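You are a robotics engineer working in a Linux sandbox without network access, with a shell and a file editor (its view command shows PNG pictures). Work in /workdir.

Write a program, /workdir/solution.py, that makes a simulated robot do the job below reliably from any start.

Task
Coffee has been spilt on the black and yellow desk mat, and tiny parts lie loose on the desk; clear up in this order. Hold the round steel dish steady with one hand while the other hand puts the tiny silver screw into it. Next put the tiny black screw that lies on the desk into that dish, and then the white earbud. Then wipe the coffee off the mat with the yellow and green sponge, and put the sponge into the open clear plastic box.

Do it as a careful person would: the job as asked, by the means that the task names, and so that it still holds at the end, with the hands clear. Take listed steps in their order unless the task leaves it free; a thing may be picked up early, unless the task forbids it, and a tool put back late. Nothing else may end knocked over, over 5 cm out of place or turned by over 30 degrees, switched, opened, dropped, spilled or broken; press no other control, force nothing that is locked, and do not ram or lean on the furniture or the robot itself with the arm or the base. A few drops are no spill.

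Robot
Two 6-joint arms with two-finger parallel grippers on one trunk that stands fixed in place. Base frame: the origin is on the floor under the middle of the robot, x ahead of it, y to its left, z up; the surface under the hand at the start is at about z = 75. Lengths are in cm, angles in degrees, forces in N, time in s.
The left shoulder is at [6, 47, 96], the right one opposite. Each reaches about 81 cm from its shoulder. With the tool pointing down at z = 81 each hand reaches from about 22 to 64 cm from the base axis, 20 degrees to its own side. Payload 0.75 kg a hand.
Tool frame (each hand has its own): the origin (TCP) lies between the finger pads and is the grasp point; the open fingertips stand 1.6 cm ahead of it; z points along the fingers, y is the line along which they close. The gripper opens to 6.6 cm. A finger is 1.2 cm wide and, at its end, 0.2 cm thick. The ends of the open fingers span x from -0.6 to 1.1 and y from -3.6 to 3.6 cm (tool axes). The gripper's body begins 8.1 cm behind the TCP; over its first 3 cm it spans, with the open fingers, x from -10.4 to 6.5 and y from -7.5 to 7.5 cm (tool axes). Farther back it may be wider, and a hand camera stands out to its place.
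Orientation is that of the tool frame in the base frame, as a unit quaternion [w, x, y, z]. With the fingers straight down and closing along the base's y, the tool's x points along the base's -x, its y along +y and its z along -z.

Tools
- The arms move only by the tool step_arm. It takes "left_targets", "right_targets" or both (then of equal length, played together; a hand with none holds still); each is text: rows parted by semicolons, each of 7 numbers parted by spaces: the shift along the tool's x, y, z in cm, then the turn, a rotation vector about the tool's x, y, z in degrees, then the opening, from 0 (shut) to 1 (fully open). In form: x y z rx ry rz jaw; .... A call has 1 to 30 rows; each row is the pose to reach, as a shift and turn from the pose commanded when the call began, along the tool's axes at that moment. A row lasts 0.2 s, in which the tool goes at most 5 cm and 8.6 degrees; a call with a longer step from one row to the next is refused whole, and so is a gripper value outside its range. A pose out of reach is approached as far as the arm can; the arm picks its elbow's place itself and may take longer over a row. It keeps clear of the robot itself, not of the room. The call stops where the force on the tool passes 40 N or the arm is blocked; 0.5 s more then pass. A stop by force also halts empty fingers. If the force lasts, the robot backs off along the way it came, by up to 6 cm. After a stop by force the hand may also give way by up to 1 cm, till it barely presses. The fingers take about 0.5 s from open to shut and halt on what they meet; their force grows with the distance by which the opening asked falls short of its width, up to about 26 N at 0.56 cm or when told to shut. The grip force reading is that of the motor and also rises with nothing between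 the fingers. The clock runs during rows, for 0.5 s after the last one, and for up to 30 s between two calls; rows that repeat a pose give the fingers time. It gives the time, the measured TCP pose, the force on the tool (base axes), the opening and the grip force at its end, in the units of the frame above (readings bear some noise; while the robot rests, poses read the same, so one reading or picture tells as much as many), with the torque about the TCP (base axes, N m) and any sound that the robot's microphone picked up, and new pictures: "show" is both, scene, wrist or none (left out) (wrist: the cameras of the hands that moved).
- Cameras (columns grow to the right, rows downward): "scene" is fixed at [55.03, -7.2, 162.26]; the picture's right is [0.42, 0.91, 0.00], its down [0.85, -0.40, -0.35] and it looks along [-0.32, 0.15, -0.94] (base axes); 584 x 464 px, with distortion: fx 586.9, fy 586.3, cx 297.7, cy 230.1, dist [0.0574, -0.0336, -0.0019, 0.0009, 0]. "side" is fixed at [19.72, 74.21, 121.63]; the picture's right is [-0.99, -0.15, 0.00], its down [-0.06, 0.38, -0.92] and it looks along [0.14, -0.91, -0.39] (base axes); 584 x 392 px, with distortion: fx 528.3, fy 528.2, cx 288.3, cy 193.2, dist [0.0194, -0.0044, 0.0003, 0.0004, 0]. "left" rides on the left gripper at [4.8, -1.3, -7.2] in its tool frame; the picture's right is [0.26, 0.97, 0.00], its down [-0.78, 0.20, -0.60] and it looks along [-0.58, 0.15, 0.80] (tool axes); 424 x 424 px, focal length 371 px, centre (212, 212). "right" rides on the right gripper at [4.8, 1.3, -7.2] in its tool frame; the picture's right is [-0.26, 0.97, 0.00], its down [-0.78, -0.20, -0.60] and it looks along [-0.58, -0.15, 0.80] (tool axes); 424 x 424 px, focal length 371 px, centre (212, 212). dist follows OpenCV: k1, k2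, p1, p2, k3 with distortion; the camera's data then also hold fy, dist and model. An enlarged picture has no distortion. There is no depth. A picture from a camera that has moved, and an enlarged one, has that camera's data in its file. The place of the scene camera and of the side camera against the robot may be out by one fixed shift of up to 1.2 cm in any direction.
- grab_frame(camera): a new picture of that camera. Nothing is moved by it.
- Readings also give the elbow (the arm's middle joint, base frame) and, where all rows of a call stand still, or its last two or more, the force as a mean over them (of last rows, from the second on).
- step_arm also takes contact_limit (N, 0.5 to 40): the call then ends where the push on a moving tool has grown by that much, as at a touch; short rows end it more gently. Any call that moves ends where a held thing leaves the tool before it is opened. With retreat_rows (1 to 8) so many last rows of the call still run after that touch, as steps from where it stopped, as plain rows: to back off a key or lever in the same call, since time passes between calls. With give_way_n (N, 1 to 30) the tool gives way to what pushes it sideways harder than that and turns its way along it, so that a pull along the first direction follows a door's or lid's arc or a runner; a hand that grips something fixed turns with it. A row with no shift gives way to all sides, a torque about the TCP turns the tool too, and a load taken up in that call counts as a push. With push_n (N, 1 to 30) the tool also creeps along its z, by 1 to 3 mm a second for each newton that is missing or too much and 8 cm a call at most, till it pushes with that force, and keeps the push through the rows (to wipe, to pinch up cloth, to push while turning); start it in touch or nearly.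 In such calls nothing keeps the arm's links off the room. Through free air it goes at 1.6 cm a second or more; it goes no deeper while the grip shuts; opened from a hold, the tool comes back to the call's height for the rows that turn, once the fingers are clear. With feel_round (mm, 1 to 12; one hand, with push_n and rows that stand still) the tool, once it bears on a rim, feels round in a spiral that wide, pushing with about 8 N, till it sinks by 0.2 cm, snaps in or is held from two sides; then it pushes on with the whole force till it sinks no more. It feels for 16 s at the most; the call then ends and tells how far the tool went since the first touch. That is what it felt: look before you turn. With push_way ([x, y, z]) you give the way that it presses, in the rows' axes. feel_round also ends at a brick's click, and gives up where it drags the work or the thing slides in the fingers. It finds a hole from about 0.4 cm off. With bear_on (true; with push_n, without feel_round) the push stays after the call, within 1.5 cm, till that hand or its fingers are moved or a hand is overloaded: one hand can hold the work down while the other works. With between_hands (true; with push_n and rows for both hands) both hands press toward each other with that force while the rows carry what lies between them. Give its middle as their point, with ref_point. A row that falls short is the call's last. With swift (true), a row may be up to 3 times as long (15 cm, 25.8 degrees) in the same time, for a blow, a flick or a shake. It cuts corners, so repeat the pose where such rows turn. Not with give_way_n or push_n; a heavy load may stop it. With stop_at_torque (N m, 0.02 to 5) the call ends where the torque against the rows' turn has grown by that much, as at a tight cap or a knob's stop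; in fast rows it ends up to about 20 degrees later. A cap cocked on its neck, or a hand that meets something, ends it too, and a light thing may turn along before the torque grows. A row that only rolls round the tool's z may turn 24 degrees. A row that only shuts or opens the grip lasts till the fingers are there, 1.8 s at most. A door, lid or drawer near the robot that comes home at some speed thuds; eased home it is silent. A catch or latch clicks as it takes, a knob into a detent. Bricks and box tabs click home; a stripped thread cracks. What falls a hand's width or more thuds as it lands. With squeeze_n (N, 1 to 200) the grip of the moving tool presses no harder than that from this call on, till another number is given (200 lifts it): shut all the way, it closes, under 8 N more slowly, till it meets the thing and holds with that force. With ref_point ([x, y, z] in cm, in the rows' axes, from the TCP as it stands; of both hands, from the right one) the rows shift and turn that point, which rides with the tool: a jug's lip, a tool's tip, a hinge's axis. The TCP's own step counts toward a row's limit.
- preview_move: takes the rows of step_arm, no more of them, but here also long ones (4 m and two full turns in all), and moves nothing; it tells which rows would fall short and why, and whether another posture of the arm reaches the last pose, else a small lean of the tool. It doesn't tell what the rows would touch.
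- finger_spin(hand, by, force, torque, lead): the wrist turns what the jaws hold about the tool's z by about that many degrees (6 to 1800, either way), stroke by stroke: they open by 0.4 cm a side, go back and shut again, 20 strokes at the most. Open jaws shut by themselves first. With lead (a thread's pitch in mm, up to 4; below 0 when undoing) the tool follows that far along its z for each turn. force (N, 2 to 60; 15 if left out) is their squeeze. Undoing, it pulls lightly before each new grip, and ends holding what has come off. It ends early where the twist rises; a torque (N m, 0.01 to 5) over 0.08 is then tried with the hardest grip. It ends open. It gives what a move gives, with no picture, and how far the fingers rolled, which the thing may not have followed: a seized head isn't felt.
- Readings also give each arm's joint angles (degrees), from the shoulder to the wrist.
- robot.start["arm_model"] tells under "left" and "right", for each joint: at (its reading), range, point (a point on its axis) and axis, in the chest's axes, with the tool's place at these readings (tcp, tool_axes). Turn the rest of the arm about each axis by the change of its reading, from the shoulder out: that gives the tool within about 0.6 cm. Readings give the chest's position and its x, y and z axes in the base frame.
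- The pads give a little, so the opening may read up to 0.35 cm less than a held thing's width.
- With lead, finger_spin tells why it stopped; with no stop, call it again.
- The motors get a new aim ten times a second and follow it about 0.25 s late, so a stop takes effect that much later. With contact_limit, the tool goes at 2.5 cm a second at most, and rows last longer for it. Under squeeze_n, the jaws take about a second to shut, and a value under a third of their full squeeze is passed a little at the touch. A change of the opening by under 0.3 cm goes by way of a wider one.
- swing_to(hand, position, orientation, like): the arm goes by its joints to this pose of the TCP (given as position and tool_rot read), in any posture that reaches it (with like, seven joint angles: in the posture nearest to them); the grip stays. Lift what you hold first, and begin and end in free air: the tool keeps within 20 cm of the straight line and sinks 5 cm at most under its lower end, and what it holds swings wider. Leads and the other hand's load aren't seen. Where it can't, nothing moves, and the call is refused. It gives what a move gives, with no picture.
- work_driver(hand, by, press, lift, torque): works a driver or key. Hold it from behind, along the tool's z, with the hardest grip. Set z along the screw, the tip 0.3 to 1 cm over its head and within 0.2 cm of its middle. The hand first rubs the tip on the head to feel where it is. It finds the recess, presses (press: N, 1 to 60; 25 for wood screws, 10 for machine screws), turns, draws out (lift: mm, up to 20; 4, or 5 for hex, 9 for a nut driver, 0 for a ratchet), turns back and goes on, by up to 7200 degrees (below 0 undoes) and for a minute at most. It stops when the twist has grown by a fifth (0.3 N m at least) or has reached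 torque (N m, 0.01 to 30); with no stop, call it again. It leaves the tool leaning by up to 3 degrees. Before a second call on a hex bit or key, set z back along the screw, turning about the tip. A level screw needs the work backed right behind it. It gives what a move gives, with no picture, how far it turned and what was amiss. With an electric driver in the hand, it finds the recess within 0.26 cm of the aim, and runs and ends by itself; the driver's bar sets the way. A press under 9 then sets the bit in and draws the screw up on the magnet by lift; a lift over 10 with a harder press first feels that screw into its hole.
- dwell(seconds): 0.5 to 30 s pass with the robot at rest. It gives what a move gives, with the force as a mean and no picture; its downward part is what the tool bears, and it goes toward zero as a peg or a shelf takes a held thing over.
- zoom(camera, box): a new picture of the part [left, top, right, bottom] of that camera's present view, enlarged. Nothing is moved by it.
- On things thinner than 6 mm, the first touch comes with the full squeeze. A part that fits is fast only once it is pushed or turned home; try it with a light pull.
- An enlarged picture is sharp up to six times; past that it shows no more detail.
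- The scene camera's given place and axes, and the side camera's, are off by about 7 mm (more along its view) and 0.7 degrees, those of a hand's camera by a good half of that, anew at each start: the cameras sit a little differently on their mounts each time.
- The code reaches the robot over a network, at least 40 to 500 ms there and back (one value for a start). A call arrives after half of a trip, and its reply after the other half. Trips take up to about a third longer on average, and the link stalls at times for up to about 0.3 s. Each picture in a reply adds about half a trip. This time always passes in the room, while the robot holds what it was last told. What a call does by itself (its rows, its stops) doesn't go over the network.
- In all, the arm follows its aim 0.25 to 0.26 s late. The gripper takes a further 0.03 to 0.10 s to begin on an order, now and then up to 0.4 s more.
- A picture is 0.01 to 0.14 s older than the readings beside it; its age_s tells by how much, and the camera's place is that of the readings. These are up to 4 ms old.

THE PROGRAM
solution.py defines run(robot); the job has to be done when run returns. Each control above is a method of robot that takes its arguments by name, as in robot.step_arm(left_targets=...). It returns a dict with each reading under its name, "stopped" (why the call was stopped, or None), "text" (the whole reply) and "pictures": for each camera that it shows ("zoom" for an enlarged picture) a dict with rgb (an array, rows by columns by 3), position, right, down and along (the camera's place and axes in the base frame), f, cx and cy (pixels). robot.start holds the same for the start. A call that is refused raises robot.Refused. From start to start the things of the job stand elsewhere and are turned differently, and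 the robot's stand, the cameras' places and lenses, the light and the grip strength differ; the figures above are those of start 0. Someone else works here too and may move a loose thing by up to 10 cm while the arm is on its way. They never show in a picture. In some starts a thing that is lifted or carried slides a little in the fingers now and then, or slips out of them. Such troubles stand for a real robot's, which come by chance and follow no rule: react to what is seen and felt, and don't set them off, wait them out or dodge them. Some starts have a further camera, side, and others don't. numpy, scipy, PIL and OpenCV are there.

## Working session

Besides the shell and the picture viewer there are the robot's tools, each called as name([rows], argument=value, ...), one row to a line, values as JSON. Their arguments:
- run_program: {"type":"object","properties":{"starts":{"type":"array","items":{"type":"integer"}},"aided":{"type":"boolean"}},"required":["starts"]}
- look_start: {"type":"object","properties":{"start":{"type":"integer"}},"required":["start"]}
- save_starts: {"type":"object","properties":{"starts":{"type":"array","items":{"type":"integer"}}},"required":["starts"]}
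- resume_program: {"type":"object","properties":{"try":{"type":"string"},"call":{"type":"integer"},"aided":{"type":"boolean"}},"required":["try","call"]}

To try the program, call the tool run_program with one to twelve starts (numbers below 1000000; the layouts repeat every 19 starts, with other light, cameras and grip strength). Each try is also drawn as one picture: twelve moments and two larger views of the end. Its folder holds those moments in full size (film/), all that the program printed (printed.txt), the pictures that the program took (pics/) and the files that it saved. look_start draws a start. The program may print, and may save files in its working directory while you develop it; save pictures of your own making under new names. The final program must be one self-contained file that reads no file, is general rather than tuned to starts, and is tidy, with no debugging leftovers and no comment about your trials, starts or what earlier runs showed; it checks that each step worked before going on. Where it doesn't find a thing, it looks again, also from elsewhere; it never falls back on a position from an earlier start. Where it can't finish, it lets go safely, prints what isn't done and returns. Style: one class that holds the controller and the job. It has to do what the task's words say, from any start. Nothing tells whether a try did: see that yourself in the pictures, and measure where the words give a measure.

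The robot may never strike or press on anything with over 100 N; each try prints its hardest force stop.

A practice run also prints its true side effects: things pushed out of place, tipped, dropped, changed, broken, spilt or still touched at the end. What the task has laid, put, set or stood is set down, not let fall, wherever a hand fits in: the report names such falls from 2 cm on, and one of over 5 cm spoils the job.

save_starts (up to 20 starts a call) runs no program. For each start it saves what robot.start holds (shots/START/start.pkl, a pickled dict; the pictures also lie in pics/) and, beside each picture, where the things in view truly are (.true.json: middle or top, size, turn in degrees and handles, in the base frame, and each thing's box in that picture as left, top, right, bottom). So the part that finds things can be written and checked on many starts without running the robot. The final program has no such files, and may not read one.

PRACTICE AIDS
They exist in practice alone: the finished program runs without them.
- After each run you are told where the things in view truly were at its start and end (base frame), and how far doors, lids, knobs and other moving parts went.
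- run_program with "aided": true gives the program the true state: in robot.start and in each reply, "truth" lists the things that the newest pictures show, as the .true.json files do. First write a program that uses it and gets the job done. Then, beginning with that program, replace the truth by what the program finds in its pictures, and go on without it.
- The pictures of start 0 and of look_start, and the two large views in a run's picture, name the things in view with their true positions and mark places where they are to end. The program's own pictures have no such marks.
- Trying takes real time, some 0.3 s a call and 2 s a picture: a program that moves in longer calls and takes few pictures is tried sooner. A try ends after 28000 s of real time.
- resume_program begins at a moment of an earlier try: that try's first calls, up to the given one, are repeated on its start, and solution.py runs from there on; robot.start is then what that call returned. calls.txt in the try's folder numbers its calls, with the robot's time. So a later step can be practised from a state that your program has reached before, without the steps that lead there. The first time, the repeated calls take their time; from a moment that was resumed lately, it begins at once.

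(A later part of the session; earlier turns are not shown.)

```bash
cd /workdir; ls; ls src dev; wc -l src/*; cat src/a_head.py src/b_geometry.py
```

```text
cache
dev
pics
runs
shots
solution.py
src
start0
view
dev:
base.py
build.py
cache.py
cache2.py
calls.py
d1.py
d2.py
d3.py
e1.py
ed.py
g1.py
geo.py
kin.py
lay.py
mkres.py
mont.py
mv.py
o.sh
p1.py
p2.py
p3.py
p4.py
p5.py
p6.py
p7.py
pics.py
q1.py
q2.py
q3.py
q4.py
reg.py
reg0.pkl
reg12.pkl
reg5.pkl
reg7.pkl
replay.py
sol.py
summ.py
t1.py
t2.py
t3.py
t4.py
t5.py
t6.py
t7.py
t8.py
t9.py
tail_desc.py
tail_job.py
tail_log.py
tail_state.py
tail_survey.py
tail_x1.py
tail_x2.py
tail_x3.py
tail_x4.py

src:
a_head.py
b_geometry.py
c_views.py
d_find.py
m_job.py
n_steps.py
   50 src/a_head.py
  182 src/b_geometry.py
  172 src/c_views.py
  272 src/d_find.py
  252 src/m_job.py
  438 src/n_steps.py
 1366 total
"""Clear the desk: two screws and an earbud into the dish, wipe up the coffee, box the sponge.

The motor readings are off by several degrees, so the program first calibrates both arms and
the cameras against each other on the grain of the desk. All later poses are true ones.

A pose is [x, y, z, lean x, lean y, yaw]: the point between the ends of the fingers (cm), how
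far the wrist leans toward the base's x and y, and the turn from the start's heading (degrees).
"""
from functools import lru_cache
from itertools import product
from types import SimpleNamespace

import cv2
import numpy as np
from scipy import ndimage
from scipy.optimize import least_squares, minimize
from scipy.spatial import cKDTree
from scipy.spatial.transform import Rotation

DESK = 75.0
MAT = DESK + 0.3
WORK_AREA = (27.0, 66.0, -46.0, 44.0)       # x from, x to, y from, y to
DISH = SimpleNamespace(size=(14.94, 14.94), corner=7.47, top=DESK + 4.1, taper=1.6, faint=0.1)
BOX = SimpleNamespace(size=(16.0, 8.8), corner=2.3, top=DESK + 6.0, taper=0.8, faint=0.03)
SPONGE = SimpleNamespace(size=(9.5, 6.5), corner=0.8, top=DESK + 3.1, taper=0.0)
EARBUD = SimpleNamespace(size=(2.5, 2.5), corner=1.25, top=DESK + 2.1, taper=0.0)
SCREW = SimpleNamespace(size=(1.6, 0.6), corner=0.3, top=DESK + 0.6, taper=0.0)
DISH_FLOOR = DESK + 1.3
EARBUD_RADIUS = 1.1
HOVER = DESK + 7.0                          # fingertips clear of every loose thing
CRUISE = DESK + 12.0
PRELOAD = 0.35                              # how far below the desk the fingers aim, to be sure to touch it
RIM_LEAN = 20.0                             # the wall of the dish slopes outward
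RIM_OPENING = 2.6
SPONGE_GRIP = DESK + 1.3
SPONGE_OFFSET = 1.2                         # gripped ahead of its middle, so that it hangs deeper into the box
STROKE = 3.0
ATTEMPTS = 6

DOWN = np.diag([-1.0, 1.0, -1.0])
TIP = np.array([0.32, 0.0, 1.6])            # between the ends of the fingers, tool frame
OPEN = 6.6
WRIST_BEHIND_TIP = 21.6
REACH = 58.3                                # shoulder to wrist, with the elbow still bent
LINK = 30.3                                 # upper arm and forearm
JOINTS = [0, 1, 3, 4, 5, 6]
JOINT_LAG = np.radians([0.13, 1.2, 0.4, 0.1, 0.25, 0.1])
JOINT_SAG = np.radians([0.0, -0.6, -0.3, 0.0, -0.2, 0.0])
GRAIN_STEP = 0.1
NO_BALLS = np.empty((0, 4))


# ---------------------------------------------------------------- geometry and kinematics

def turn(vector):
    return cv2.Rodrigues(np.asarray(vector, float))[0]


def turn_vector(matrix):
    return Rotation.from_matrix(matrix).as_rotvec()


def squared_up(matrix):
    u, _, v = np.linalg.svd(np.asarray(matrix, float))
    return u @ v


def heading(degrees):
    return np.stack([np.cos(np.radians(degrees)), np.sin(np.radians(degrees))], -1)


def bearing(vector):
    return np.degrees(np.arctan2(vector[1], vector[0]))


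def length(vectors):
    return np.linalg.norm(vectors, axis=-1)


def at_level(xy, z):
    xy = np.asarray(xy, float)
    return np.concatenate([xy, np.broadcast_to(z, xy.shape[:-1])[..., None]], -1)


def axes_of(pose):
    """Tool axes (as columns) of one pose or of an array of poses."""
    angles = np.radians(np.asarray(pose, float)[..., 3:])
    lean = np.stack([-angles[..., 1], angles[..., 0], 0 * angles[..., 0]], -1)
    return (Rotation.from_rotvec(lean) * Rotation.from_rotvec(angles * [0, 0, 1])).as_matrix() @ DOWN


def pose_from(tip, axes, yaw_near):
    up = -axes[:, 2]
    lean = up[:2] / np.sinc(np.arccos(np.clip(up[2], -1, 1)) / np.pi)
    yaw = bearing((turn([lean[1], -lean[0], 0]) @ axes @ DOWN)[:, 0])
    return np.r_[tip, np.degrees(lean), (yaw - yaw_near + 180) % 360 - 180 + yaw_near]


def shifted(pose, x=0.0, y=0.0, z=0.0):
    return pose + np.array([x, y, z, 0, 0, 0])


def at_height(pose, z):
    return shifted(pose, z=z - pose[2])


def backed_to(pose, z):
    """The pose moved along its fingers till the tip is at height z."""
    along = axes_of(pose)[:, 2]
    return shifted(pose, *(along * (z - pose[2]) / along[2]))


def forward(arm, angles):
    """TCP, tool axes and Jacobian at these joint angles."""
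    rotation, shift = np.eye(3), np.zeros(3)
    axes, points = [], []
    for axis, point, change in zip(arm.axis, arm.point, angles - arm.at):
        axes.append(rotation @ axis)
        points.append(rotation @ point + shift)
        rotation = rotation @ turn(axis * change)
        shift = points[-1] - rotation @ point
    tcp = rotation @ arm.tcp + shift
    return tcp, rotation @ arm.tool_axes, np.hstack([np.cross(axes, tcp - points), axes]).T


def inverse(arm, tcp, axes, angles):
    """Joint angles near the given ones that put the TCP there."""
    weight = np.array([1, 1, 1, 20, 20, 20])
    for _ in range(20):
        place, rotation, jacobian = forward(arm, angles)
        error = np.r_[tcp - place, turn_vector(axes @ rotation.T)] * weight
        if length(error) < 1e-3:
            break
        jacobian = jacobian * weight[:, None]
        step = np.linalg.solve(jacobian.T @ jacobian + 0.3 * np.eye(6), jacobian.T @ error)
        angles = angles + step * min(1.0, 0.3 / np.abs(step).max())
    return angles


def stretch(arm, pose):
    """Distance from the shoulder to the wrist."""
    return length(pose[..., :3] - WRIST_BEHIND_TIP * axes_of(pose)[..., 2] - arm.shoulder)


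def within_reach(arm, pose):
    """The pose, leaning toward the shoulder as far as the reach calls for."""
    pose = np.array(pose, float)
    home = arm.shoulder[:2] - pose[:2]
    while stretch(arm, pose) > REACH and length(pose[3:5]) < 60:
        pose[3:5] += 0.25 * home / length(home)
    return pose


def finger_section(side, opening, back):
    """Corners (tool frame) of a finger's cross-section at this distance from its end."""
    outer = min(0.28 + 0.477 * back, 2.7)
    rear = 0.8 + 0.19 * back + 0.6 * (back > 6)
    front = -0.16 - 0.373 * min(back, 7.5)
    return np.array([[x, side * (opening / 2 + y), TIP[2] - back]
                     for x in (rear, front) for y in (0.108 * back, outer)])


@lru_cache
def hand_balls(opening):
    """Balls (x, y, z from the tip in tool axes, and radius) that outline the fingers and the hand."""
    balls = []
    for side, back in product((-1, 1), (0, 0.6, 1.3, 2, 2.7, 3.3, 3.9, 4.5, 5.1, 6, 7.5, 9)):
        corners = finger_section(side, opening, back)
        balls += [[*point, 0] for point in (corners[1], corners[3], corners[[1, 3]].mean(0), corners[2])]
    balls += [[x, y, -8.9, 1.6] for x, y in product((-1.5, 1.5), np.linspace(-6.2, 6.2, 6))]
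    balls += [[5.2, y, -8.6, 1.5] for y in (-1.3, 1.3)]
    balls += [[x, 0, -11.3, 2.9] for x in (-9.3, -5.5, 3)]
    balls += [[0, 0, z, 4.0] for z in (-13, -16.5, -20, -23)]
    return np.array(balls) - [*TIP, 0]


def hand_at(poses, opening):
    """The hand's balls in the base frame, for one pose or for an array of poses."""
    balls = hand_balls(opening)
    centres = poses[..., None, :3] + balls[:, :3] @ axes_of(poses).swapaxes(-1, -2)
    return at_level(centres, balls[:, 3])


def arm_at(arm, poses, opening):
    """The balls of the hand together with those of the forearm and the upper arm."""
    wrist = poses[..., :3] - WRIST_BEHIND_TIP * axes_of(poses)[..., 2]
    rise = np.sqrt(np.maximum(LINK ** 2 - (stretch(arm, poses) / 2) ** 2, 0))
    links = [wrist + share * (arm.shoulder - wrist) + np.multiply.outer(rise, [0, 0, 1 - abs(2 * share - 1)])
             for share in np.arange(0.08, 0.8, 0.08)]
    return np.concatenate([hand_at(poses, opening), at_level(np.stack(links, -2), 4.0)], -2)


def swept_by(arm, path, opening):
    poses = np.vstack([np.linspace(start, stop, int(length((stop - start) / [1, 1, 1, 4, 4, 4]) / 4) + 2)
                       for start, stop in zip(path, path[1:])])
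    return arm_at(arm, poses, opening).reshape(-1, 4)


def resting_on(poses, opening, z):
    """The poses, raised or lowered till the lowest corner of a finger is at height z."""
    balls = hand_at(poses, opening)
    return poses + np.multiply.outer(z - balls[..., 2].min(-1), [0, 0, 1, 0, 0, 0])


def gap_to_thing(balls, thing):
    """Room between the balls and a thing, taken as a solid prism that tapers downward."""
    shape = thing.shape
    flat = (balls[..., :2] - thing.place) @ np.transpose([heading(thing.yaw), heading(thing.yaw + 90)])
    flat = abs(flat) - np.array(shape.size) / 2 + shape.corner
    above = balls[..., 2] - shape.top - 0.1
    beside = length(np.maximum(flat, 0)) + np.minimum(flat.max(-1), 0) - shape.corner
    beside = beside + 0.7 * shape.taper * np.maximum(-above, 0) / (shape.top - DESK)
    gap = np.hypot(np.maximum(beside, 0), np.maximum(above, 0)) + np.minimum(np.maximum(beside, above), 0)
    return (gap - balls[..., 3]).min(-1)


def gap_to_balls(balls, others):
    gaps = [cKDTree(others[others[:, 3] == radius, :3]).query(balls[..., :3])[0] - radius
            for radius in np.unique(others[:, 3])]
    return (np.min(gaps, 0, initial=np.inf) - balls[..., 3]).min(-1)


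def leans(most, step):
    grid = grid_over((-most, most + 1, -most, most + 1), step).reshape(-1, 2)
    return grid[length(grid) <= most]


def poses_from(*choices):
    """One row for every way to pick from each list of choices."""
    choices = [np.reshape(choice, (len(choice), -1)) for choice in choices]
    picks = np.indices([len(choice) for choice in choices]).reshape(len(choices), -1)
    return np.hstack([choice[pick] for choice, pick in zip(choices, picks)]).astype(float)
```

```bash
cd /workdir; cat src/c_views.py src/d_find.py
```

```text
# ---------------------------------------------------------------- pictures

def make_view(picture):
    return SimpleNamespace(
        rgb=np.asarray(picture["rgb"]), place=np.array(picture["position"], float),
        axes=squared_up(np.transpose([picture["right"], picture["down"], picture["along"]])),
        focal=np.array([picture["f"], picture.get("fy") or picture["f"]], float),
        centre=np.array([picture["cx"], picture["cy"]]) - 0.5, dist=picture.get("dist"),
        clear=np.ones(np.shape(picture["rgb"])[:2], np.uint8))


def changed(record, **fields):
    return SimpleNamespace(**{**vars(record), **fields})


def mounted(view, arm):
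    tcp, axes, _ = forward(arm, view.motors + arm.offset)
    return changed(view, place=tcp + axes @ arm.camera_place, axes=axes @ arm.camera_axes)


def project(view, points):
    local = (np.asarray(points, float) - view.place) @ view.axes
    flat = local[..., :2] / np.maximum(local[..., 2:], 0.05)
    if view.dist is not None:
        k1, k2, p1, p2, k3 = view.dist
        x, y = np.moveaxis(np.clip(flat, -0.9, 0.9), -1, 0)
        r = x * x + y * y
        gain = 1 + k1 * r + k2 * r ** 2 + k3 * r ** 3
        flat = np.stack([x * gain + 2 * p1 * x * y + p2 * (r + 2 * x * x),
                         y * gain + p1 * (r + 2 * y * y) + 2 * p2 * x * y], -1)
    return flat * view.focal + view.centre


def sample(image, pixels):
    return ndimage.map_coordinates(image, [pixels[..., 1], pixels[..., 0]], order=1, mode="nearest")


def in_sight(view, points):
    pixels = project(view, points)
    return ndimage.map_coordinates(view.clear, [pixels[..., 1], pixels[..., 0]], order=0) > 0


def blur(image, sigma):
    return cv2.GaussianBlur(image.astype(np.float32), (0, 0), sigma)


def blur_within(image, mask, sigma):
    mask = mask.astype(np.float32)
    if image.ndim == 3:
        mask = np.dstack([mask] * 3)
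    return blur(image * mask, sigma) / (blur(mask, sigma) + 1e-6)


def disc(radius):
    return cv2.getStructuringElement(cv2.MORPH_ELLIPSE, (2 * int(round(radius)) + 1,) * 2)


def grid_over(area, step):
    return np.stack(np.meshgrid(np.arange(area[0], area[1], step), np.arange(area[2], area[3], step),
                                indexing="ij"), -1)


def pixel_size(view, points):
    """Width of the bit of level surface that one pixel covers at these points."""
    depth = np.maximum((points - view.place) @ view.axes[:, 2], 1.0)
    return depth / view.focal[0] * np.sqrt(depth / np.maximum(view.place[2] - points[..., 2], 1.0))


def plan_view(view, grid, z, coarsest=0.25):
    """The picture as seen from above on the level z, and where it shows that level."""
    points = at_level(grid, z)
    pixels = project(view, points).astype(np.float32)
    size = pixel_size(view, points)
    seen = (cv2.remap(view.clear, pixels, None, cv2.INTER_NEAREST) > 0) & (size < coarsest)
    image = view.rgb.astype(np.float32)
    if seen.any():
        sigma = 0.45 * (grid[1, 0, 0] - grid[0, 0, 0]) / np.median(size[seen])
        if sigma > 0.5:
            image = blur(image, sigma)
    return cv2.remap(image, pixels, None, cv2.INTER_LINEAR, borderMode=cv2.BORDER_REPLICATE), seen


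# ---------------------------------------------------------------- calibration

def grain(view, grid):
    """Fine texture of the desk top, free of brightness and contrast."""
    image, seen = plan_view(view, grid, DESK, 0.2)
    shade = np.log(image.mean(2) + 15)
    fine = blur_within(shade, seen, 0.8) - blur_within(shade, seen, 2.5)
    return fine / np.sqrt(blur_within(fine * fine, seen, 3) + 2e-5) * seen, seen


def match_grain(view, grid, reference, radius, half=15):
    """Pairs of places: where the view puts a patch of grain, and where the reference has it."""
    texture, seen = grain(view, grid)
    cover = cv2.blur(seen.astype(np.float32), (2 * half + 1,) * 2)
    span = int(radius / GRAIN_STEP)
    padded = np.pad(reference, span)
    pairs = []
    for i, j in product(*(range(half, n - half, half) for n in texture.shape)):
        if cover[i, j] < 0.85 or reference[i, j] == 0:
            continue
        fit = cv2.matchTemplate(padded[i - half:i + half + 1 + 2 * span, j - half:j + half + 1 + 2 * span],
                                texture[i - half:i + half + 1, j - half:j + half + 1], cv2.TM_CCORR_NORMED)
        _, best, _, (b, a) = cv2.minMaxLoc(fit)
        if best > 0.35 and 0 < a < 2 * span and 0 < b < 2 * span:
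            before, after = fit[[a - 1, a], [b, b - 1]], fit[[a + 1, a], [b, b + 1]]
            peak = np.array([a, b]) - span + 0.5 * (before - after) / (before - 2 * best + after - 1e-9)
            pairs.append([grid[i, j], grid[i, j] + peak * GRAIN_STEP])
    return np.reshape(pairs, (-1, 2, 2))


def register(view, grid, reference):
    """Lay a hand view on the reference. Gives its matching rays (camera axes) and their places."""
    spread = np.array([0.7, 0.7, 0.7, 0.05, 0.05, 0.05])
    random = np.random.default_rng(0)
    for radius, tolerance in ((5.0, 0.4), (2.0, 0.25), (0.8, 0.2)):
        pairs = match_grain(view, grid, reference, radius)
        if len(pairs) < 20:
            return None
        rays = at_level(pairs[:, 0], DESK) - view.place
        motion = np.stack([np.broadcast_to(unit, rays.shape) for unit in np.eye(3)]
                          + [np.cross(unit, rays) for unit in np.eye(3)], -1)
        motion = (motion[:, :2] - (rays[:, :2] / rays[:, 2:])[..., None] * motion[:, 2:]) * spread
        moved = pairs[:, 1] - pairs[:, 0]
        damping = np.eye(6) * (tolerance / 2) ** 2
        draws = random.integers(len(pairs), size=(800, 3))
        system = motion[draws].reshape(-1, 6, 6)
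        guesses = np.linalg.solve(system.swapaxes(1, 2) @ system + damping,
                                  system.swapaxes(1, 2) @ moved[draws].reshape(-1, 6, 1))[..., 0]
        misses = length(np.einsum("mij,nj->nmi", motion, guesses) - moved)
        guess = guesses[np.argmax(np.exp(-(misses / tolerance) ** 2).sum(1) - 0.1 * (guesses ** 2).sum(1))]
        for _ in range(6):
            miss = length(motion @ guess - moved)
            weight = np.exp(-0.5 * (miss / tolerance) ** 2)[:, None]
            system = (motion * weight[..., None]).reshape(-1, 6)
            guess = np.linalg.solve(system.T @ system + damping, system.T @ (moved * weight).ravel())
        good = miss < tolerance
        found = rays[good] @ view.axes, pairs[good, 1]
        guess = guess * spread
        view = changed(view, place=view.place + guess[:3], axes=turn(guess[3:]) @ view.axes)
    return found if good.sum() >= max(30, 0.5 * len(good)) else None


def fingertip_edges():
    """Points along the edges that outline the open fingertips in a hand camera."""
    edges = []
    for side in (-1, 1):
        end, back = finger_section(side, OPEN, 0.0), finger_section(side, OPEN, 2.0)
        for start, stop in ((back[1], end[1]), (end[0], end[2]), (end[2], back[2])):
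            edges.append(np.linspace(start, stop, 12)[1:-1][::side])
    return np.array(edges)


def fit_fingertips(views, place, axes):
    """Place of a hand camera in the tool frame, from where the open fingertips show."""
    shade = np.log(np.sort([view.rgb.mean(2) for view in views], 0)[-2:].mean(0) + 10)
    camera = changed(views[0], place=place, axes=axes)
    edges = fingertip_edges()
    pixels = project(camera, edges)
    along = pixels[:, -1] - pixels[:, 0]
    outward = (along[:, ::-1] * [-1, 1] / length(along)[:, None])[:, None]
    shift = np.zeros(3)
    for span, gap in ((1.5, 6.0), (0.3, 2.5), (0.08, 1.5)):
        shifts = shift + np.array(list(product(np.linspace(-span, span, 21), repeat=3)))
        pixels = project(camera, edges - shifts[:, None, None])
        soft = blur(shade, gap / 1.5)
        contrast = sample(soft, pixels + gap * outward) - sample(soft, pixels - gap * outward)
        shift = shifts[np.argmax(contrast.mean((1, 2)))]
    return place + shift


# ---------------------------------------------------------------- finding things

def tones(image):
    """Logarithms of the brightness, of red over green and of blue over green."""
    red, green, blue = np.moveaxis(np.log(image.astype(np.float32) + 5), -1, 0)
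    return np.stack([green, red - green, blue - green], -1)


def wood_hue(views):
    """The commonest warm hue in one camera's pictures: that of the bare desk."""
    grid = grid_over(WORK_AREA, 0.5)
    colours = np.concatenate([image[seen] for image, seen in (plan_view(view, grid, DESK) for view in views)])
    hues = tones(colours[(colours[:, 1] > 90) & (colours.max(1) < 250)])[:, 1:]
    counts, reds, blues = np.histogram2d(*hues.T, bins=60, range=[(-0.15, 0.45), (-0.7, -0.1)])
    red, blue = np.unravel_index(np.argmax(blur(counts, 2)), counts.shape)
    return np.array([reds[red], blues[blue]]) + 0.005


def plan_tones(view, grid, z, coarsest=0.25):
    """Brightness, redness and blueness of a plan view, each against that of the bare desk."""
    light, red, blue = np.moveaxis(tones(view.rgb[::4, ::4]) - [0, *view.wood], -1, 0)
    bare = is_wood(light - 5, red, blue)
    level = np.median(light[bare]) if bare.sum() > 100 else 5.0
    image, seen = plan_view(view, grid, z, coarsest)
    return *np.moveaxis(tones(image) - np.float32([level, *view.wood]), -1, 0), seen


def is_wood(light, red, blue):
    return (light > -0.9) & (abs(red) < 0.08) & (blue < 0.09) & (blue > -0.2)


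def is_green(light, red, blue):
    return (light > -1.9) & (red < -0.4) & (blue < 0.15)


def is_coffee(light, red, blue):
    return red > 0.3


def is_yellow(light, red, blue):
    return (light > -0.8) & (abs(red) < 0.2) & (blue < -0.35)


def is_black(light, red, blue):
    return (light < -0.6) & (abs(red + 0.1) < 0.2) & (blue > 0.03)


def is_white(light, red, blue):
    return (light > -0.6) & (blue - red > 0.18) & (red > -0.3) & (blue < 0.55)


def share_of(views, grid, z, test):
    """Which share of the views finds each place of the plan to pass the test, and where any view looks."""
    passed, count = np.zeros((2, *grid.shape[:2]), np.float32)
    for view in views:
        *colour, seen = plan_tones(view, grid, z)
        passed += seen & test(*colour)
        count += seen
    return passed / np.maximum(count, 1), count > 0


def around(place, radius):
    return place[0] - radius, place[0] + radius, place[1] - radius, place[1] + radius


def blobs(mask, grid, least, most):
    """The places in each connected part of the mask whose area (square cm) lies in this range."""
    step = grid[1, 0, 0] - grid[0, 0, 0]
    _, labels, stats, _ = cv2.connectedComponentsWithStats(mask.astype(np.uint8))
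    return [grid[labels == n] for n, area in enumerate(stats[:, 4] * step ** 2) if n and least < area < most]


def off_background(field, width):
    levels = np.clip(128 + 60 * field, 0, 255).astype(np.uint8)
    return field - blur(cv2.medianBlur(levels, int(width) | 1) - 127.5, 3) / 60


def sighting(shape, place, yaw, score, shade=0.0):
    return SimpleNamespace(shape=shape, place=np.array(place, float), yaw=float(yaw), score=float(score), shade=shade)


def merged(sightings):
    """One sighting for each place at which there are any, the best supported first."""
    groups = []
    for one in sorted(sightings, key=lambda one: -one.score):
        group = next((group for group in groups if length(group[0].place - one.place) < 0.7), [])
        if not group:
            groups.append(group)
        group.append(one)
    found = []
    for group in groups:
        weights = np.array([one.score for one in group])
        ways = np.exp(1j * np.radians([one.yaw for one in group]))
        axis = np.sqrt(weights @ ways ** 2)
        yaw = np.angle(axis, deg=True) + 180 * ((weights @ ways / axis).real < 0)
        place = np.average([one.place for one in group], 0, weights)
        found.append(sighting(group[0].shape, place, yaw, weights.sum(), np.median([one.shade for one in group])))
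    return sorted(found, key=lambda one: -one.score)


@lru_cache
def screw_shape(yaw, step):
    """Plan of a screw whose head lies toward this yaw."""
    grid = grid_over((-1.08, 1.09, -1.08, 1.09), step)
    along, across = grid @ heading(yaw), abs(grid @ heading(yaw + 90))
    return blur((abs(along) < 0.78) & (across < np.where(along > 0.45, 0.3, 0.15)), 0.045 / step)


def screws_in(view, area):
    """The screws in a view: they stand out from the wood by being grey."""

    def oddness(grid):
        light, red, blue, seen = plan_tones(view, grid, DESK + 0.25, 0.11)
        width = 1.6 / (grid[1, 0, 0] - grid[0, 0, 0])
        shade = off_background(light, width)
        odd = off_background(blue - red, width) + 0.1 * abs(shade)
        return np.clip(odd, 0, 0.3).astype(np.float32) * seen, shade, is_wood(light, red, blue) & seen

    grid, found = grid_over(area, 0.08), []
    for blob in blobs(blur(oddness(grid)[0], 1.2) > 0.08, grid, 0.2, 2.0):
        patch = grid_over(around(blob.mean(0), 1.7), 0.03)
        odd, shade, plain = oddness(patch)
        if plain.mean() < 0.6:
            continue
        fits = [(cv2.minMaxLoc(cv2.matchTemplate(odd, screw_shape(yaw, 0.03), cv2.TM_CCOEFF_NORMED))[1::2], yaw)
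                for yaw in range(0, 360, 6)]
        (score, (j, i)), yaw = max(fits)
        shape = screw_shape(yaw, 0.03)
        window = np.s_[i:i + len(shape), j:j + len(shape)]
        place = patch[window].mean((0, 1))
        ends = ((place + 1.1 * heading([yaw, yaw + 180]) - patch[0, 0]) / 0.03)[:, ::-1]
        if score > 0.66 and sample(blur(plain, 3), ends).max() > 0.85:
            found.append(sighting(SCREW, place, yaw, (score - 0.6) / 0.3, np.median(shade[window][shape > 0.7])))
    return found


def find_screw(views, area, black):
    screws = merged([screw for view in views for screw in screws_in(view, area)])
    return next((screw for screw in screws if screw.score > 0.5 and (screw.shade < -0.55) == black), None)


def find_earbud(views, area):
    """A white ball, alone on the wood."""
    grid, found = grid_over(area, 0.1), []
    for view in views:
        light, red, blue, seen = plan_tones(view, grid, DESK + EARBUD_RADIUS)
        white = cv2.morphologyEx((seen & is_white(light, red, blue)).astype(np.uint8), cv2.MORPH_OPEN, disc(4))
        for blob in blobs(white, grid, 2.0, 8.0):
            ray = at_level(blob.mean(0), DESK + EARBUD_RADIUS) - view.place
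            steepness = -ray[2] / length(ray)
            short, long = 2 * np.sqrt(np.linalg.eigvalsh(np.cov(blob.T)))
            misfit = abs(short - EARBUD_RADIUS) + abs(long * steepness - EARBUD_RADIUS)
            ring = abs(length(grid - blob.mean(0)) - long - 0.6) < 0.3
            if misfit < 0.45 and seen[ring].mean() > 0.8 and is_wood(light, red, blue)[ring].mean() > 0.5:
                found.append(sighting(EARBUD, blob.mean(0), 0, steepness * (1 - misfit)))
    return next(iter(merged(found)), None)


def outline(size, corner, yaw=0.0, spacing=0.25):
    """Points round a rectangle with round corners, and the outward directions there."""
    points, normals = [], []
    middles = (np.array(size) / 2 - corner) * [(1, 1), (-1, 1), (-1, -1), (1, -1)]
    for quarter, (middle, following) in enumerate(zip(middles, np.roll(middles, -1, 0))):
        arc = heading(90 * (quarter + np.arange(0, 1, spacing / (corner * np.pi / 2))))
        side = np.linspace(middle, following, int(length(following - middle) / spacing), endpoint=False)
        outward = np.tile(heading(90 * (quarter + 1)), (len(side), 1))
        points += [middle + corner * arc, side + corner * outward]
        normals += [arc, outward]
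    axes = np.array([heading(yaw), heading(yaw + 90)])
    return np.vstack(points) @ axes, np.vstack(normals) @ axes


def fit_outline(field, grid, shape, order):
    """Best place and yaw of an outline in a field of edges, given as complex directions raised to the order."""
    step = grid[1, 0, 0] - grid[0, 0, 0]
    half = int(length(shape.size) / 2 / step) + 2

    def misfit(guess):
        points, normals = outline(shape.size, shape.corner, guess[2])
        edges = sample(field, ((points + guess[:2] - grid[0, 0]) / step)[:, ::-1])
        return -np.mean((edges * (normals @ [1, -1j]) ** order).real)

    guesses = []
    for yaw in range(0, 180, 4) if shape.size[0] > shape.size[1] else [0]:
        points, normals = outline(shape.size, shape.corner, yaw)
        kernel = np.zeros((2 * half + 1,) * 2, np.complex64)
        np.add.at(kernel, tuple(np.round(points / step + half).astype(int).T), (normals @ [1, 1j]) ** order)
        fit = sum(cv2.filter2D(part(field).astype(np.float32), -1, part(kernel).copy(), borderType=cv2.BORDER_CONSTANT)
                  for part in (np.real, np.imag))
        _, best, _, (j, i) = cv2.minMaxLoc(fit)
        guesses.append((best, *grid[i, j], yaw))
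    guess = np.array(max(guesses)[1:])
    best = minimize(misfit, guess, method="Nelder-Mead",
                    options=dict(initial_simplex=[guess, *(guess + np.diag([0.15, 0.15, 2]))], xatol=0.02, fatol=1))
    return sighting(shape, best.x[:2], best.x[2], -best.fun)


def without(view, things):
    """The view with these things masked."""
    clear = view.clear.copy()
    for thing in things:
        points, normals = outline(thing.shape.size, thing.shape.corner, thing.yaw, 0.7)
        points = points + thing.place
        hull = np.vstack([at_level(points + 0.2 * normals, thing.shape.top),
                          at_level(points - thing.shape.taper * normals, DESK)])
        hull = hull[(hull - view.place) @ view.axes[:, 2] > 1]
        if len(hull) > 2:
            cv2.fillConvexPoly(clear, cv2.convexHull(project(view, hull).astype(np.int32)), 0)
    return changed(view, clear=clear)


def slopes(field):
    down, right = np.gradient(blur(field, 0.8))
    return down + 1j * right


def find_rim(views, area, shape):
    """The rim of the dish or of the box: the edges that all views put at the same place at its height."""
    grid = grid_over(area, 0.12)
    total, count = 0, 0
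    for view in views:
        light, red, blue, seen = plan_tones(view, grid, shape.top)
        seen = cv2.erode(seen.astype(np.uint8), disc(2))
        edges = slopes(light) ** 2 + (2 * slopes(blue - red)) ** 2
        if shape is BOX:
            edges *= cv2.erode(((light > -0.75) & (blue > -0.3)).astype(np.uint8), disc(1))
        total = total + seen * edges / (abs(edges) + shape.faint ** 2)
        count = count + seen
    found = fit_outline(total / np.maximum(count, 1), grid, shape, 2)
    return found if found.score > 0.4 else None


def find_sponge(views, area):
    grid = grid_over(area, 0.12)
    green, seen = share_of(views, grid, SPONGE.top, is_green)
    edges = -slopes(blur_within(green > 0.5, seen, 1.0)) * cv2.erode(seen.astype(np.uint8), disc(2))
    found = fit_outline(edges / 0.3, grid, SPONGE, 1)
    return found if found.score > 0.42 else None


def shows_over_rim(view, dish, places):
    """Whether the camera can see these places on the floor of the dish."""
    rays = view.place - at_level(places, DISH_FLOOR)
    return length(places + rays[..., :2] / rays[..., 2:] * (DISH.top - DISH_FLOOR) - dish.place) < 6.6


def clutter_in(view, dish):
    """The area (square cm) of the dish's smooth floor that shows fine detail. Every part adds to it."""
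    grid = grid_over(around(dish.place, 5), 0.06)
    light, _, _, seen = plan_tones(view, grid, DISH_FLOOR + 0.3)
    seen &= (length(grid - dish.place) < 4.4) & shows_over_rim(view, dish, grid)
    detail = blur(abs(blur(light, 1) - blur_within(light, seen, 3)) * seen, 2)
    return (seen & (detail > 0.025)).sum() * 0.06 ** 2


def lies_in(sponge, box):
    offset = sponge.place - box.place
    return abs(offset @ heading(box.yaw)) < 3.6 and abs(offset @ heading(box.yaw + 90)) < 1.8


def find_coffee(views, area):
    """The places in the largest brown patch that has the black and yellow of the mat all round it."""
    grid = grid_over(area, 0.12)
    brown, yellow, black = (share_of(views, grid, MAT, test)[0] for test in (is_coffee, is_yellow, is_black))
    patches = []
    for blob in blobs(cv2.morphologyEx((brown > 0.4).astype(np.uint8), cv2.MORPH_OPEN, disc(1)), grid, 0.15, 100):
        distance = cKDTree(blob).query(grid, distance_upper_bound=4.0)[0]
        if (yellow + black)[abs(distance - 0.9) < 0.4].mean() > 0.6 and (yellow[distance < 4.0] > 0.6).mean() > 0.1:
            patches.append(blob)
    return max(patches, key=len, default=None)
```

```bash
cd /workdir; cat src/m_job.py
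```

```text
# ---------------------------------------------------------------- controller and job

class Setback(Exception):
    """A step went wrong: the hands let go and retreat, and the step is tried again."""


class DeskJob:
    def __init__(self, robot):
        self.robot = robot
        self.reading = robot.start
        self.left, self.right = self.arms = [self.make_arm("left", 1), self.make_arm("right", -1)]
        self.scene = make_view(robot.start["pictures"]["scene"])
        self.calibrated = False
        self.wood = {}                      # the desk's hue in each camera
        self.things = {}                    # what stands on the desk
        self.loose = ["earbud", "black screw", "silver screw"]
        self.spots = {}                     # where each part was let go, from the middle of the dish
        self.clutter = np.inf               # what the dish showed before the present part
        self.doubted = np.full(2, np.inf)   # where a hand's camera last failed to confirm a thing
        self.coffee = None
        self.wiped = None                   # the area that has been wiped
        self.setbacks = 0                   # in the present step

    # -------- arm state

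    def make_arm(self, name, side):
        model, chest = self.reading["arm_model"][name], np.array(self.reading["chest position"])
        axis, point = np.array(model["axis"])[JOINTS], np.array(model["point"])[JOINTS] + chest
        tcp, axes = self.read_tool(name)
        camera = make_view(self.reading["pictures"][name])
        at = np.radians(model["at"])[JOINTS]
        return SimpleNamespace(
            name=name, side=side, at=at, axis=axis / length(axis)[:, None], point=point, shoulder=point[1],
            tcp=model["tcp"] + chest, tool_axes=squared_up(np.transpose(model["tool_axes"])),
            camera_place=(camera.place - tcp) @ axes, camera_axes=axes.T @ camera.axes,
            offset=np.zeros(6), aim=at.copy(), opening=OPEN, hold=None, easy_yaw=-45.0 * side,
            home=np.array([28.0, 48.0 * side, 101.0, 0.0, 0.0, -20.0 * side]))

    def read_tool(self, name):
        w, x, y, z = self.reading[name + "_tool_rot"]
        return np.array(self.reading[name + "_position"], float), Rotation.from_quat([x, y, z, w]).as_matrix()

    def motors(self, arm):
        coarse = np.radians(self.reading[arm.name + "_joint angles"])[JOINTS]
        return inverse(arm, *self.read_tool(arm.name), coarse)

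    def pose(self, arm):
        tcp, axes, _ = forward(arm, self.motors(arm) + arm.offset)
        return pose_from(tcp + axes @ TIP, axes, arm.easy_yaw)

    def width(self, arm):
        return self.reading[arm.name + "_grip_width"]

    def force(self, arm):
        return self.reading[arm.name + "_grasp_force"]

    def other(self, arm):
        return self.right if arm is self.left else self.left

    # -------- motion

    def send(self, arm, aims, openings, **options):
        """One call, with a row for each aim of the joints. False where it ended early for a harmless reason."""
        origin, origin_axes, _ = forward(arm, arm.aim + JOINT_SAG)
        rows = []
        for aim, opening in zip(aims, openings):
            tcp, axes, _ = forward(arm, aim + JOINT_SAG)
            row = np.r_[(tcp - origin) @ origin_axes, np.degrees(turn_vector(origin_axes.T @ axes)), opening / OPEN]
            rows.append(" ".join(f"{value:.4f}" for value in row))
        try:
            self.reading = self.robot.step_arm(**{arm.name + "_targets": "; ".join(rows)}, **options)
        except self.robot.Refused as refusal:
            raise Setback(f"a move was refused: {refusal}") from refusal
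        stop = self.reading["stopped"]
        arm.aim = self.motors(arm) - JOINT_SAG if stop else aims[-1]
        arm.opening = openings[-1]
        if stop and "left the tool" not in stop and self.pose(arm)[2] > DESK + 0.7:
            raise Setback(stop)
        return not stop

    def play(self, arm, goals, opening, free):
        """Run through these joint angles. Every joint is led by the lag that its friction causes."""
        angles = self.motors(arm)
        lead, aims = arm.aim - angles, []
        for goal in goals:
            wanted = np.clip(lead + 12 * (goal - angles), -JOINT_LAG, JOINT_LAG)
            most = 0.7 * JOINT_LAG + 0.3 * abs(lead)
            lead, angles = lead + np.clip(wanted - lead, -most, most), goal
            aims.append(angles + lead)
        arrived = self.send(arm, aims, [opening] * len(aims))
        if arrived and free:
            reached = self.motors(arm)
            arm.aim = reached + np.clip(lead + 0.25 * (angles - reached), -1.2 * JOINT_LAG, 1.2 * JOINT_LAG)
        return arrived

    def move(self, arm, *path, speed=2.2, opening=None, free=True):
        """Follow straight lines through the poses, easing in and out; speed is in cm a row."""
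        here, knots, marks = self.pose(arm), [self.motors(arm)], [0.0]
        for pose in path:
            way, twist = length((pose - here).reshape(2, 3))
            count = int(max(way / 5, twist / 12)) + 1
            for knot in np.linspace(here, pose, count + 1)[1:]:
                knot = within_reach(arm, knot)
                axes = axes_of(knot)
                knots.append(inverse(arm, knot[:3] - axes @ TIP, axes, knots[-1] + arm.offset) - arm.offset)
                marks.append(marks[-1] + max(way / speed, twist / min(5.0, 4 * speed), 1e-3) / count)
            here = pose
        pace = np.cumsum(np.r_[0.1, 0.3, 0.6, np.ones(max(0, int(marks[-1]) - 1)), 0.6, 0.3, 0.1])
        goals = np.transpose([np.interp(pace / pace[-1] * marks[-1], marks, joint) for joint in np.transpose(knots)])
        opening = arm.opening if opening is None else opening
        return all(self.play(arm, part, opening, free) for part in np.array_split(goals, (len(goals) + 29) // 30))

    def grip(self, arm, opening, squeeze=200, free=True):
        """Move the fingers. A free arm first drops its lead, which would make it creep."""
        for _ in range(3):
            aim = self.motors(arm) if free else arm.aim
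            if self.send(arm, [aim] * 3, [arm.opening, opening, opening], squeeze_n=squeeze):
                break

    def withdraw(self, arm):
        """Draw the fingers out the way they went in."""
        if self.pose(arm)[2] < HOVER - 0.5:
            self.move(arm, backed_to(self.pose(arm), HOVER + 0.5), speed=1.0)

    def hover(self, arm, pose, opening=None, height=HOVER):
        """Go over the top of everything to a place from which the fingers can slide down into the pose."""
        here, goal = self.pose(arm), backed_to(pose, height)
        self.move(arm, at_height(here, max(here[2], CRUISE - 2)), at_height(goal, max(height + 3, CRUISE)), opening=opening)
        self.move(arm, goal, speed=1.0)

    def descend(self, arm, pose):
        """Go down in two stages, so that the second starts from a known lag."""
        above = backed_to(pose, pose[2] + 1.5)
        self.move(arm, above, speed=1.0)
        if length((self.pose(arm) - above)[:3]) > 1.3:
            raise Setback(f"the {arm.name} hand did not get to its place")
        self.move(arm, pose, speed=0.6, free=False)

    def park(self, arm):
        self.withdraw(arm)
        here = self.pose(arm)
        if length((here - arm.home)[:3]) > 5:
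            self.move(arm, at_height(here, max(here[2], CRUISE + 2)), arm.home)

    # -------- cameras

    def placed(self, view):
        """The view with all that is known by now about its camera."""
        view = changed(view, wood=self.wood.get(view.camera))
        if view.camera == "scene":
            return changed(view, place=self.scene.place, axes=self.scene.axes)
        return mounted(view, getattr(self, view.camera))

    def past_arms(self, view):
        """The view at its true place, with the arms that stand in it masked."""
        view = self.placed(view)
        for arm in self.arms:
            if arm.name != view.camera:
                balls = arm_at(arm, self.pose(arm), round(self.width(arm), 1))
                depths = (balls[:, :3] - view.place) @ view.axes[:, 2]
                for pixel, depth, radius in zip(project(view, balls[:, :3]), depths, balls[:, 3] + 1):
                    if depth > 5:
                        cv2.circle(view.clear, pixel.astype(int).tolist(), int(radius / depth * view.focal[0]), 0, -1)
        return view

    def hand_view(self, arm):
        view = make_view(self.robot.grab_frame(camera=arm.name)["pictures"][arm.name])
        view = changed(view, place=arm.camera_place, axes=arm.camera_axes, camera=arm.name, motors=self.motors(arm))
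        for side, backs in product((-1, 1), ((0, 5), (5, 7), (7, 9))):
            corners = np.vstack([finger_section(side, self.width(arm), back) for back in backs])
            cv2.fillConvexPoly(view.clear, cv2.convexHull(project(view, corners).astype(np.int32)), 0)
        return self.past_arms(changed(view, clear=cv2.erode(view.clear, disc(4))))

    def scene_view(self, box):
        picture = self.robot.zoom(camera="scene", box=[int(edge) for edge in box])["pictures"]["zoom"]
        return self.past_arms(changed(make_view(picture), camera="scene"))

    def scene_close_up(self, area):
        size = np.array(self.scene.rgb.shape[1::-1])
        pixels = project(self.scene, poses_from(area[:2], area[2:], [DESK, BOX.top]))
        first = np.clip(pixels.min(0), 0, size - 80)
        return self.scene_view([*first, *np.clip(pixels.max(0), first + 80, size)])

    def scene_tiles(self):
        """Enlarged, overlapping parts of the scene picture that cover the work area."""
        size = np.array(self.scene.rgb.shape[1::-1])
        tile = (size + 50) // 3
        pixels = project(self.scene, at_level(grid_over(WORK_AREA, 1.0), DESK)).reshape(-1, 2)
        corners = [np.array(share) * (size - tile) for share in product((0, 0.5, 1), repeat=2)]
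        return [self.scene_view([*corner, *(corner + tile)]) for corner in corners
                if np.all((pixels > corner + 8) & (pixels < corner + tile - 8), 1).sum() > 40]

    # -------- calibration

    def tour(self, arm):
        """Pictures of the arm's half of the desk from many sides, other ones after each setback."""
        detour = 2.5 * heading(140 * self.setbacks) * (self.setbacks > 0)
        views = []
        for stop in ((33, 30, 99, 0, 0, -10), (46, 26, 96, 0, -12, -100), (44, 17, 88, 12, 12, -125),
                     (33, 13, 98, 8, 0, -25), (40, 4, 92, -8, 14, -75), (32, 2, 92, 0, 12, -5),
                     (38, 9, 85, -18, 18, -40), (35, 15, 93, 0, 8, 55)):
            self.move(arm, shifted(stop, *detour) * [1, arm.side, 1, 1, arm.side, arm.side], opening=OPEN)
            self.reading = self.robot.dwell(seconds=0.5)
            views.append(self.hand_view(arm))
        self.move(arm, arm.home)
        return views

    def calibrate(self, tiles, tours):
        """Fit joint offsets and camera places so that all views agree on the desk top."""
        grid = grid_over(WORK_AREA, GRAIN_STEP)
        textures, seen = zip(*(grain(tile, grid) for tile in tiles))
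        reference = (np.sum(textures, 0) / np.maximum(np.sum(seen, 0), 1)).astype(np.float32)
        bare = cv2.blur(share_of(tiles, grid, DESK, is_wood)[0], (31, 31))
        mounts = [fit_fingertips(views, arm.camera_place, arm.camera_axes) for arm, views in zip(self.arms, tours)]
        matches = [[], []]
        for found, views in zip(matches, tours):
            for view in views:
                match = register(view, grid, reference)
                if match is not None:
                    rays, places = match
                    on_wood = sample(bare, (places - grid[0, 0])[:, ::-1] / GRAIN_STEP) > 0.5
                    found.append((view, rays, at_level(places, DESK) - self.scene.place, np.where(on_wood, DESK, MAT)))
        if min(map(len, matches)) < 3:
            raise Setback("the cameras could not be matched to each other")
        spread = np.r_[[1.0] * 3, [0.012] * 3, ([0.02] * 3 + [0.04] * 3 + [0.02] * 3 + [0.005] * 3) * 2]

        def fitted(arm, mount, values):
            twist = turn(values[9:])
            return dict(offset=values[:6], camera_axes=twist @ arm.camera_axes,
                        camera_place=TIP + twist @ (mount - TIP) + values[6:9])

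        def landing(place, rays, levels):
            return place[:2] + rays[:, :2] * ((levels - place[2]) / rays[:, 2])[:, None]

        def misfit(scaled):
            values, gaps = scaled * spread, []
            for arm, mount, found, part in zip(self.arms, mounts, matches, values[6:].reshape(2, 12)):
                arm = changed(arm, **fitted(arm, mount, part))
                for view, rays, scene_rays, levels in found:
                    view = mounted(view, arm)
                    gaps.append(landing(view.place, rays @ view.axes.T, levels)
                                - landing(self.scene.place + values[:3], scene_rays @ turn(values[3:6]).T, levels))
            gaps = np.concatenate(gaps).ravel()
            return np.r_[gaps / 0.12 / (1 + (gaps / 0.08) ** 2) ** 0.3, scaled]

        values = least_squares(misfit, np.zeros(len(spread))).x * spread
        self.scene = changed(self.scene, place=self.scene.place + values[:3], axes=turn(values[3:6]) @ self.scene.axes)
        for arm, mount, part in zip(self.arms, mounts, values[6:].reshape(2, 12)):
            vars(arm).update(fitted(arm, mount, part))
        self.calibrated = True
```

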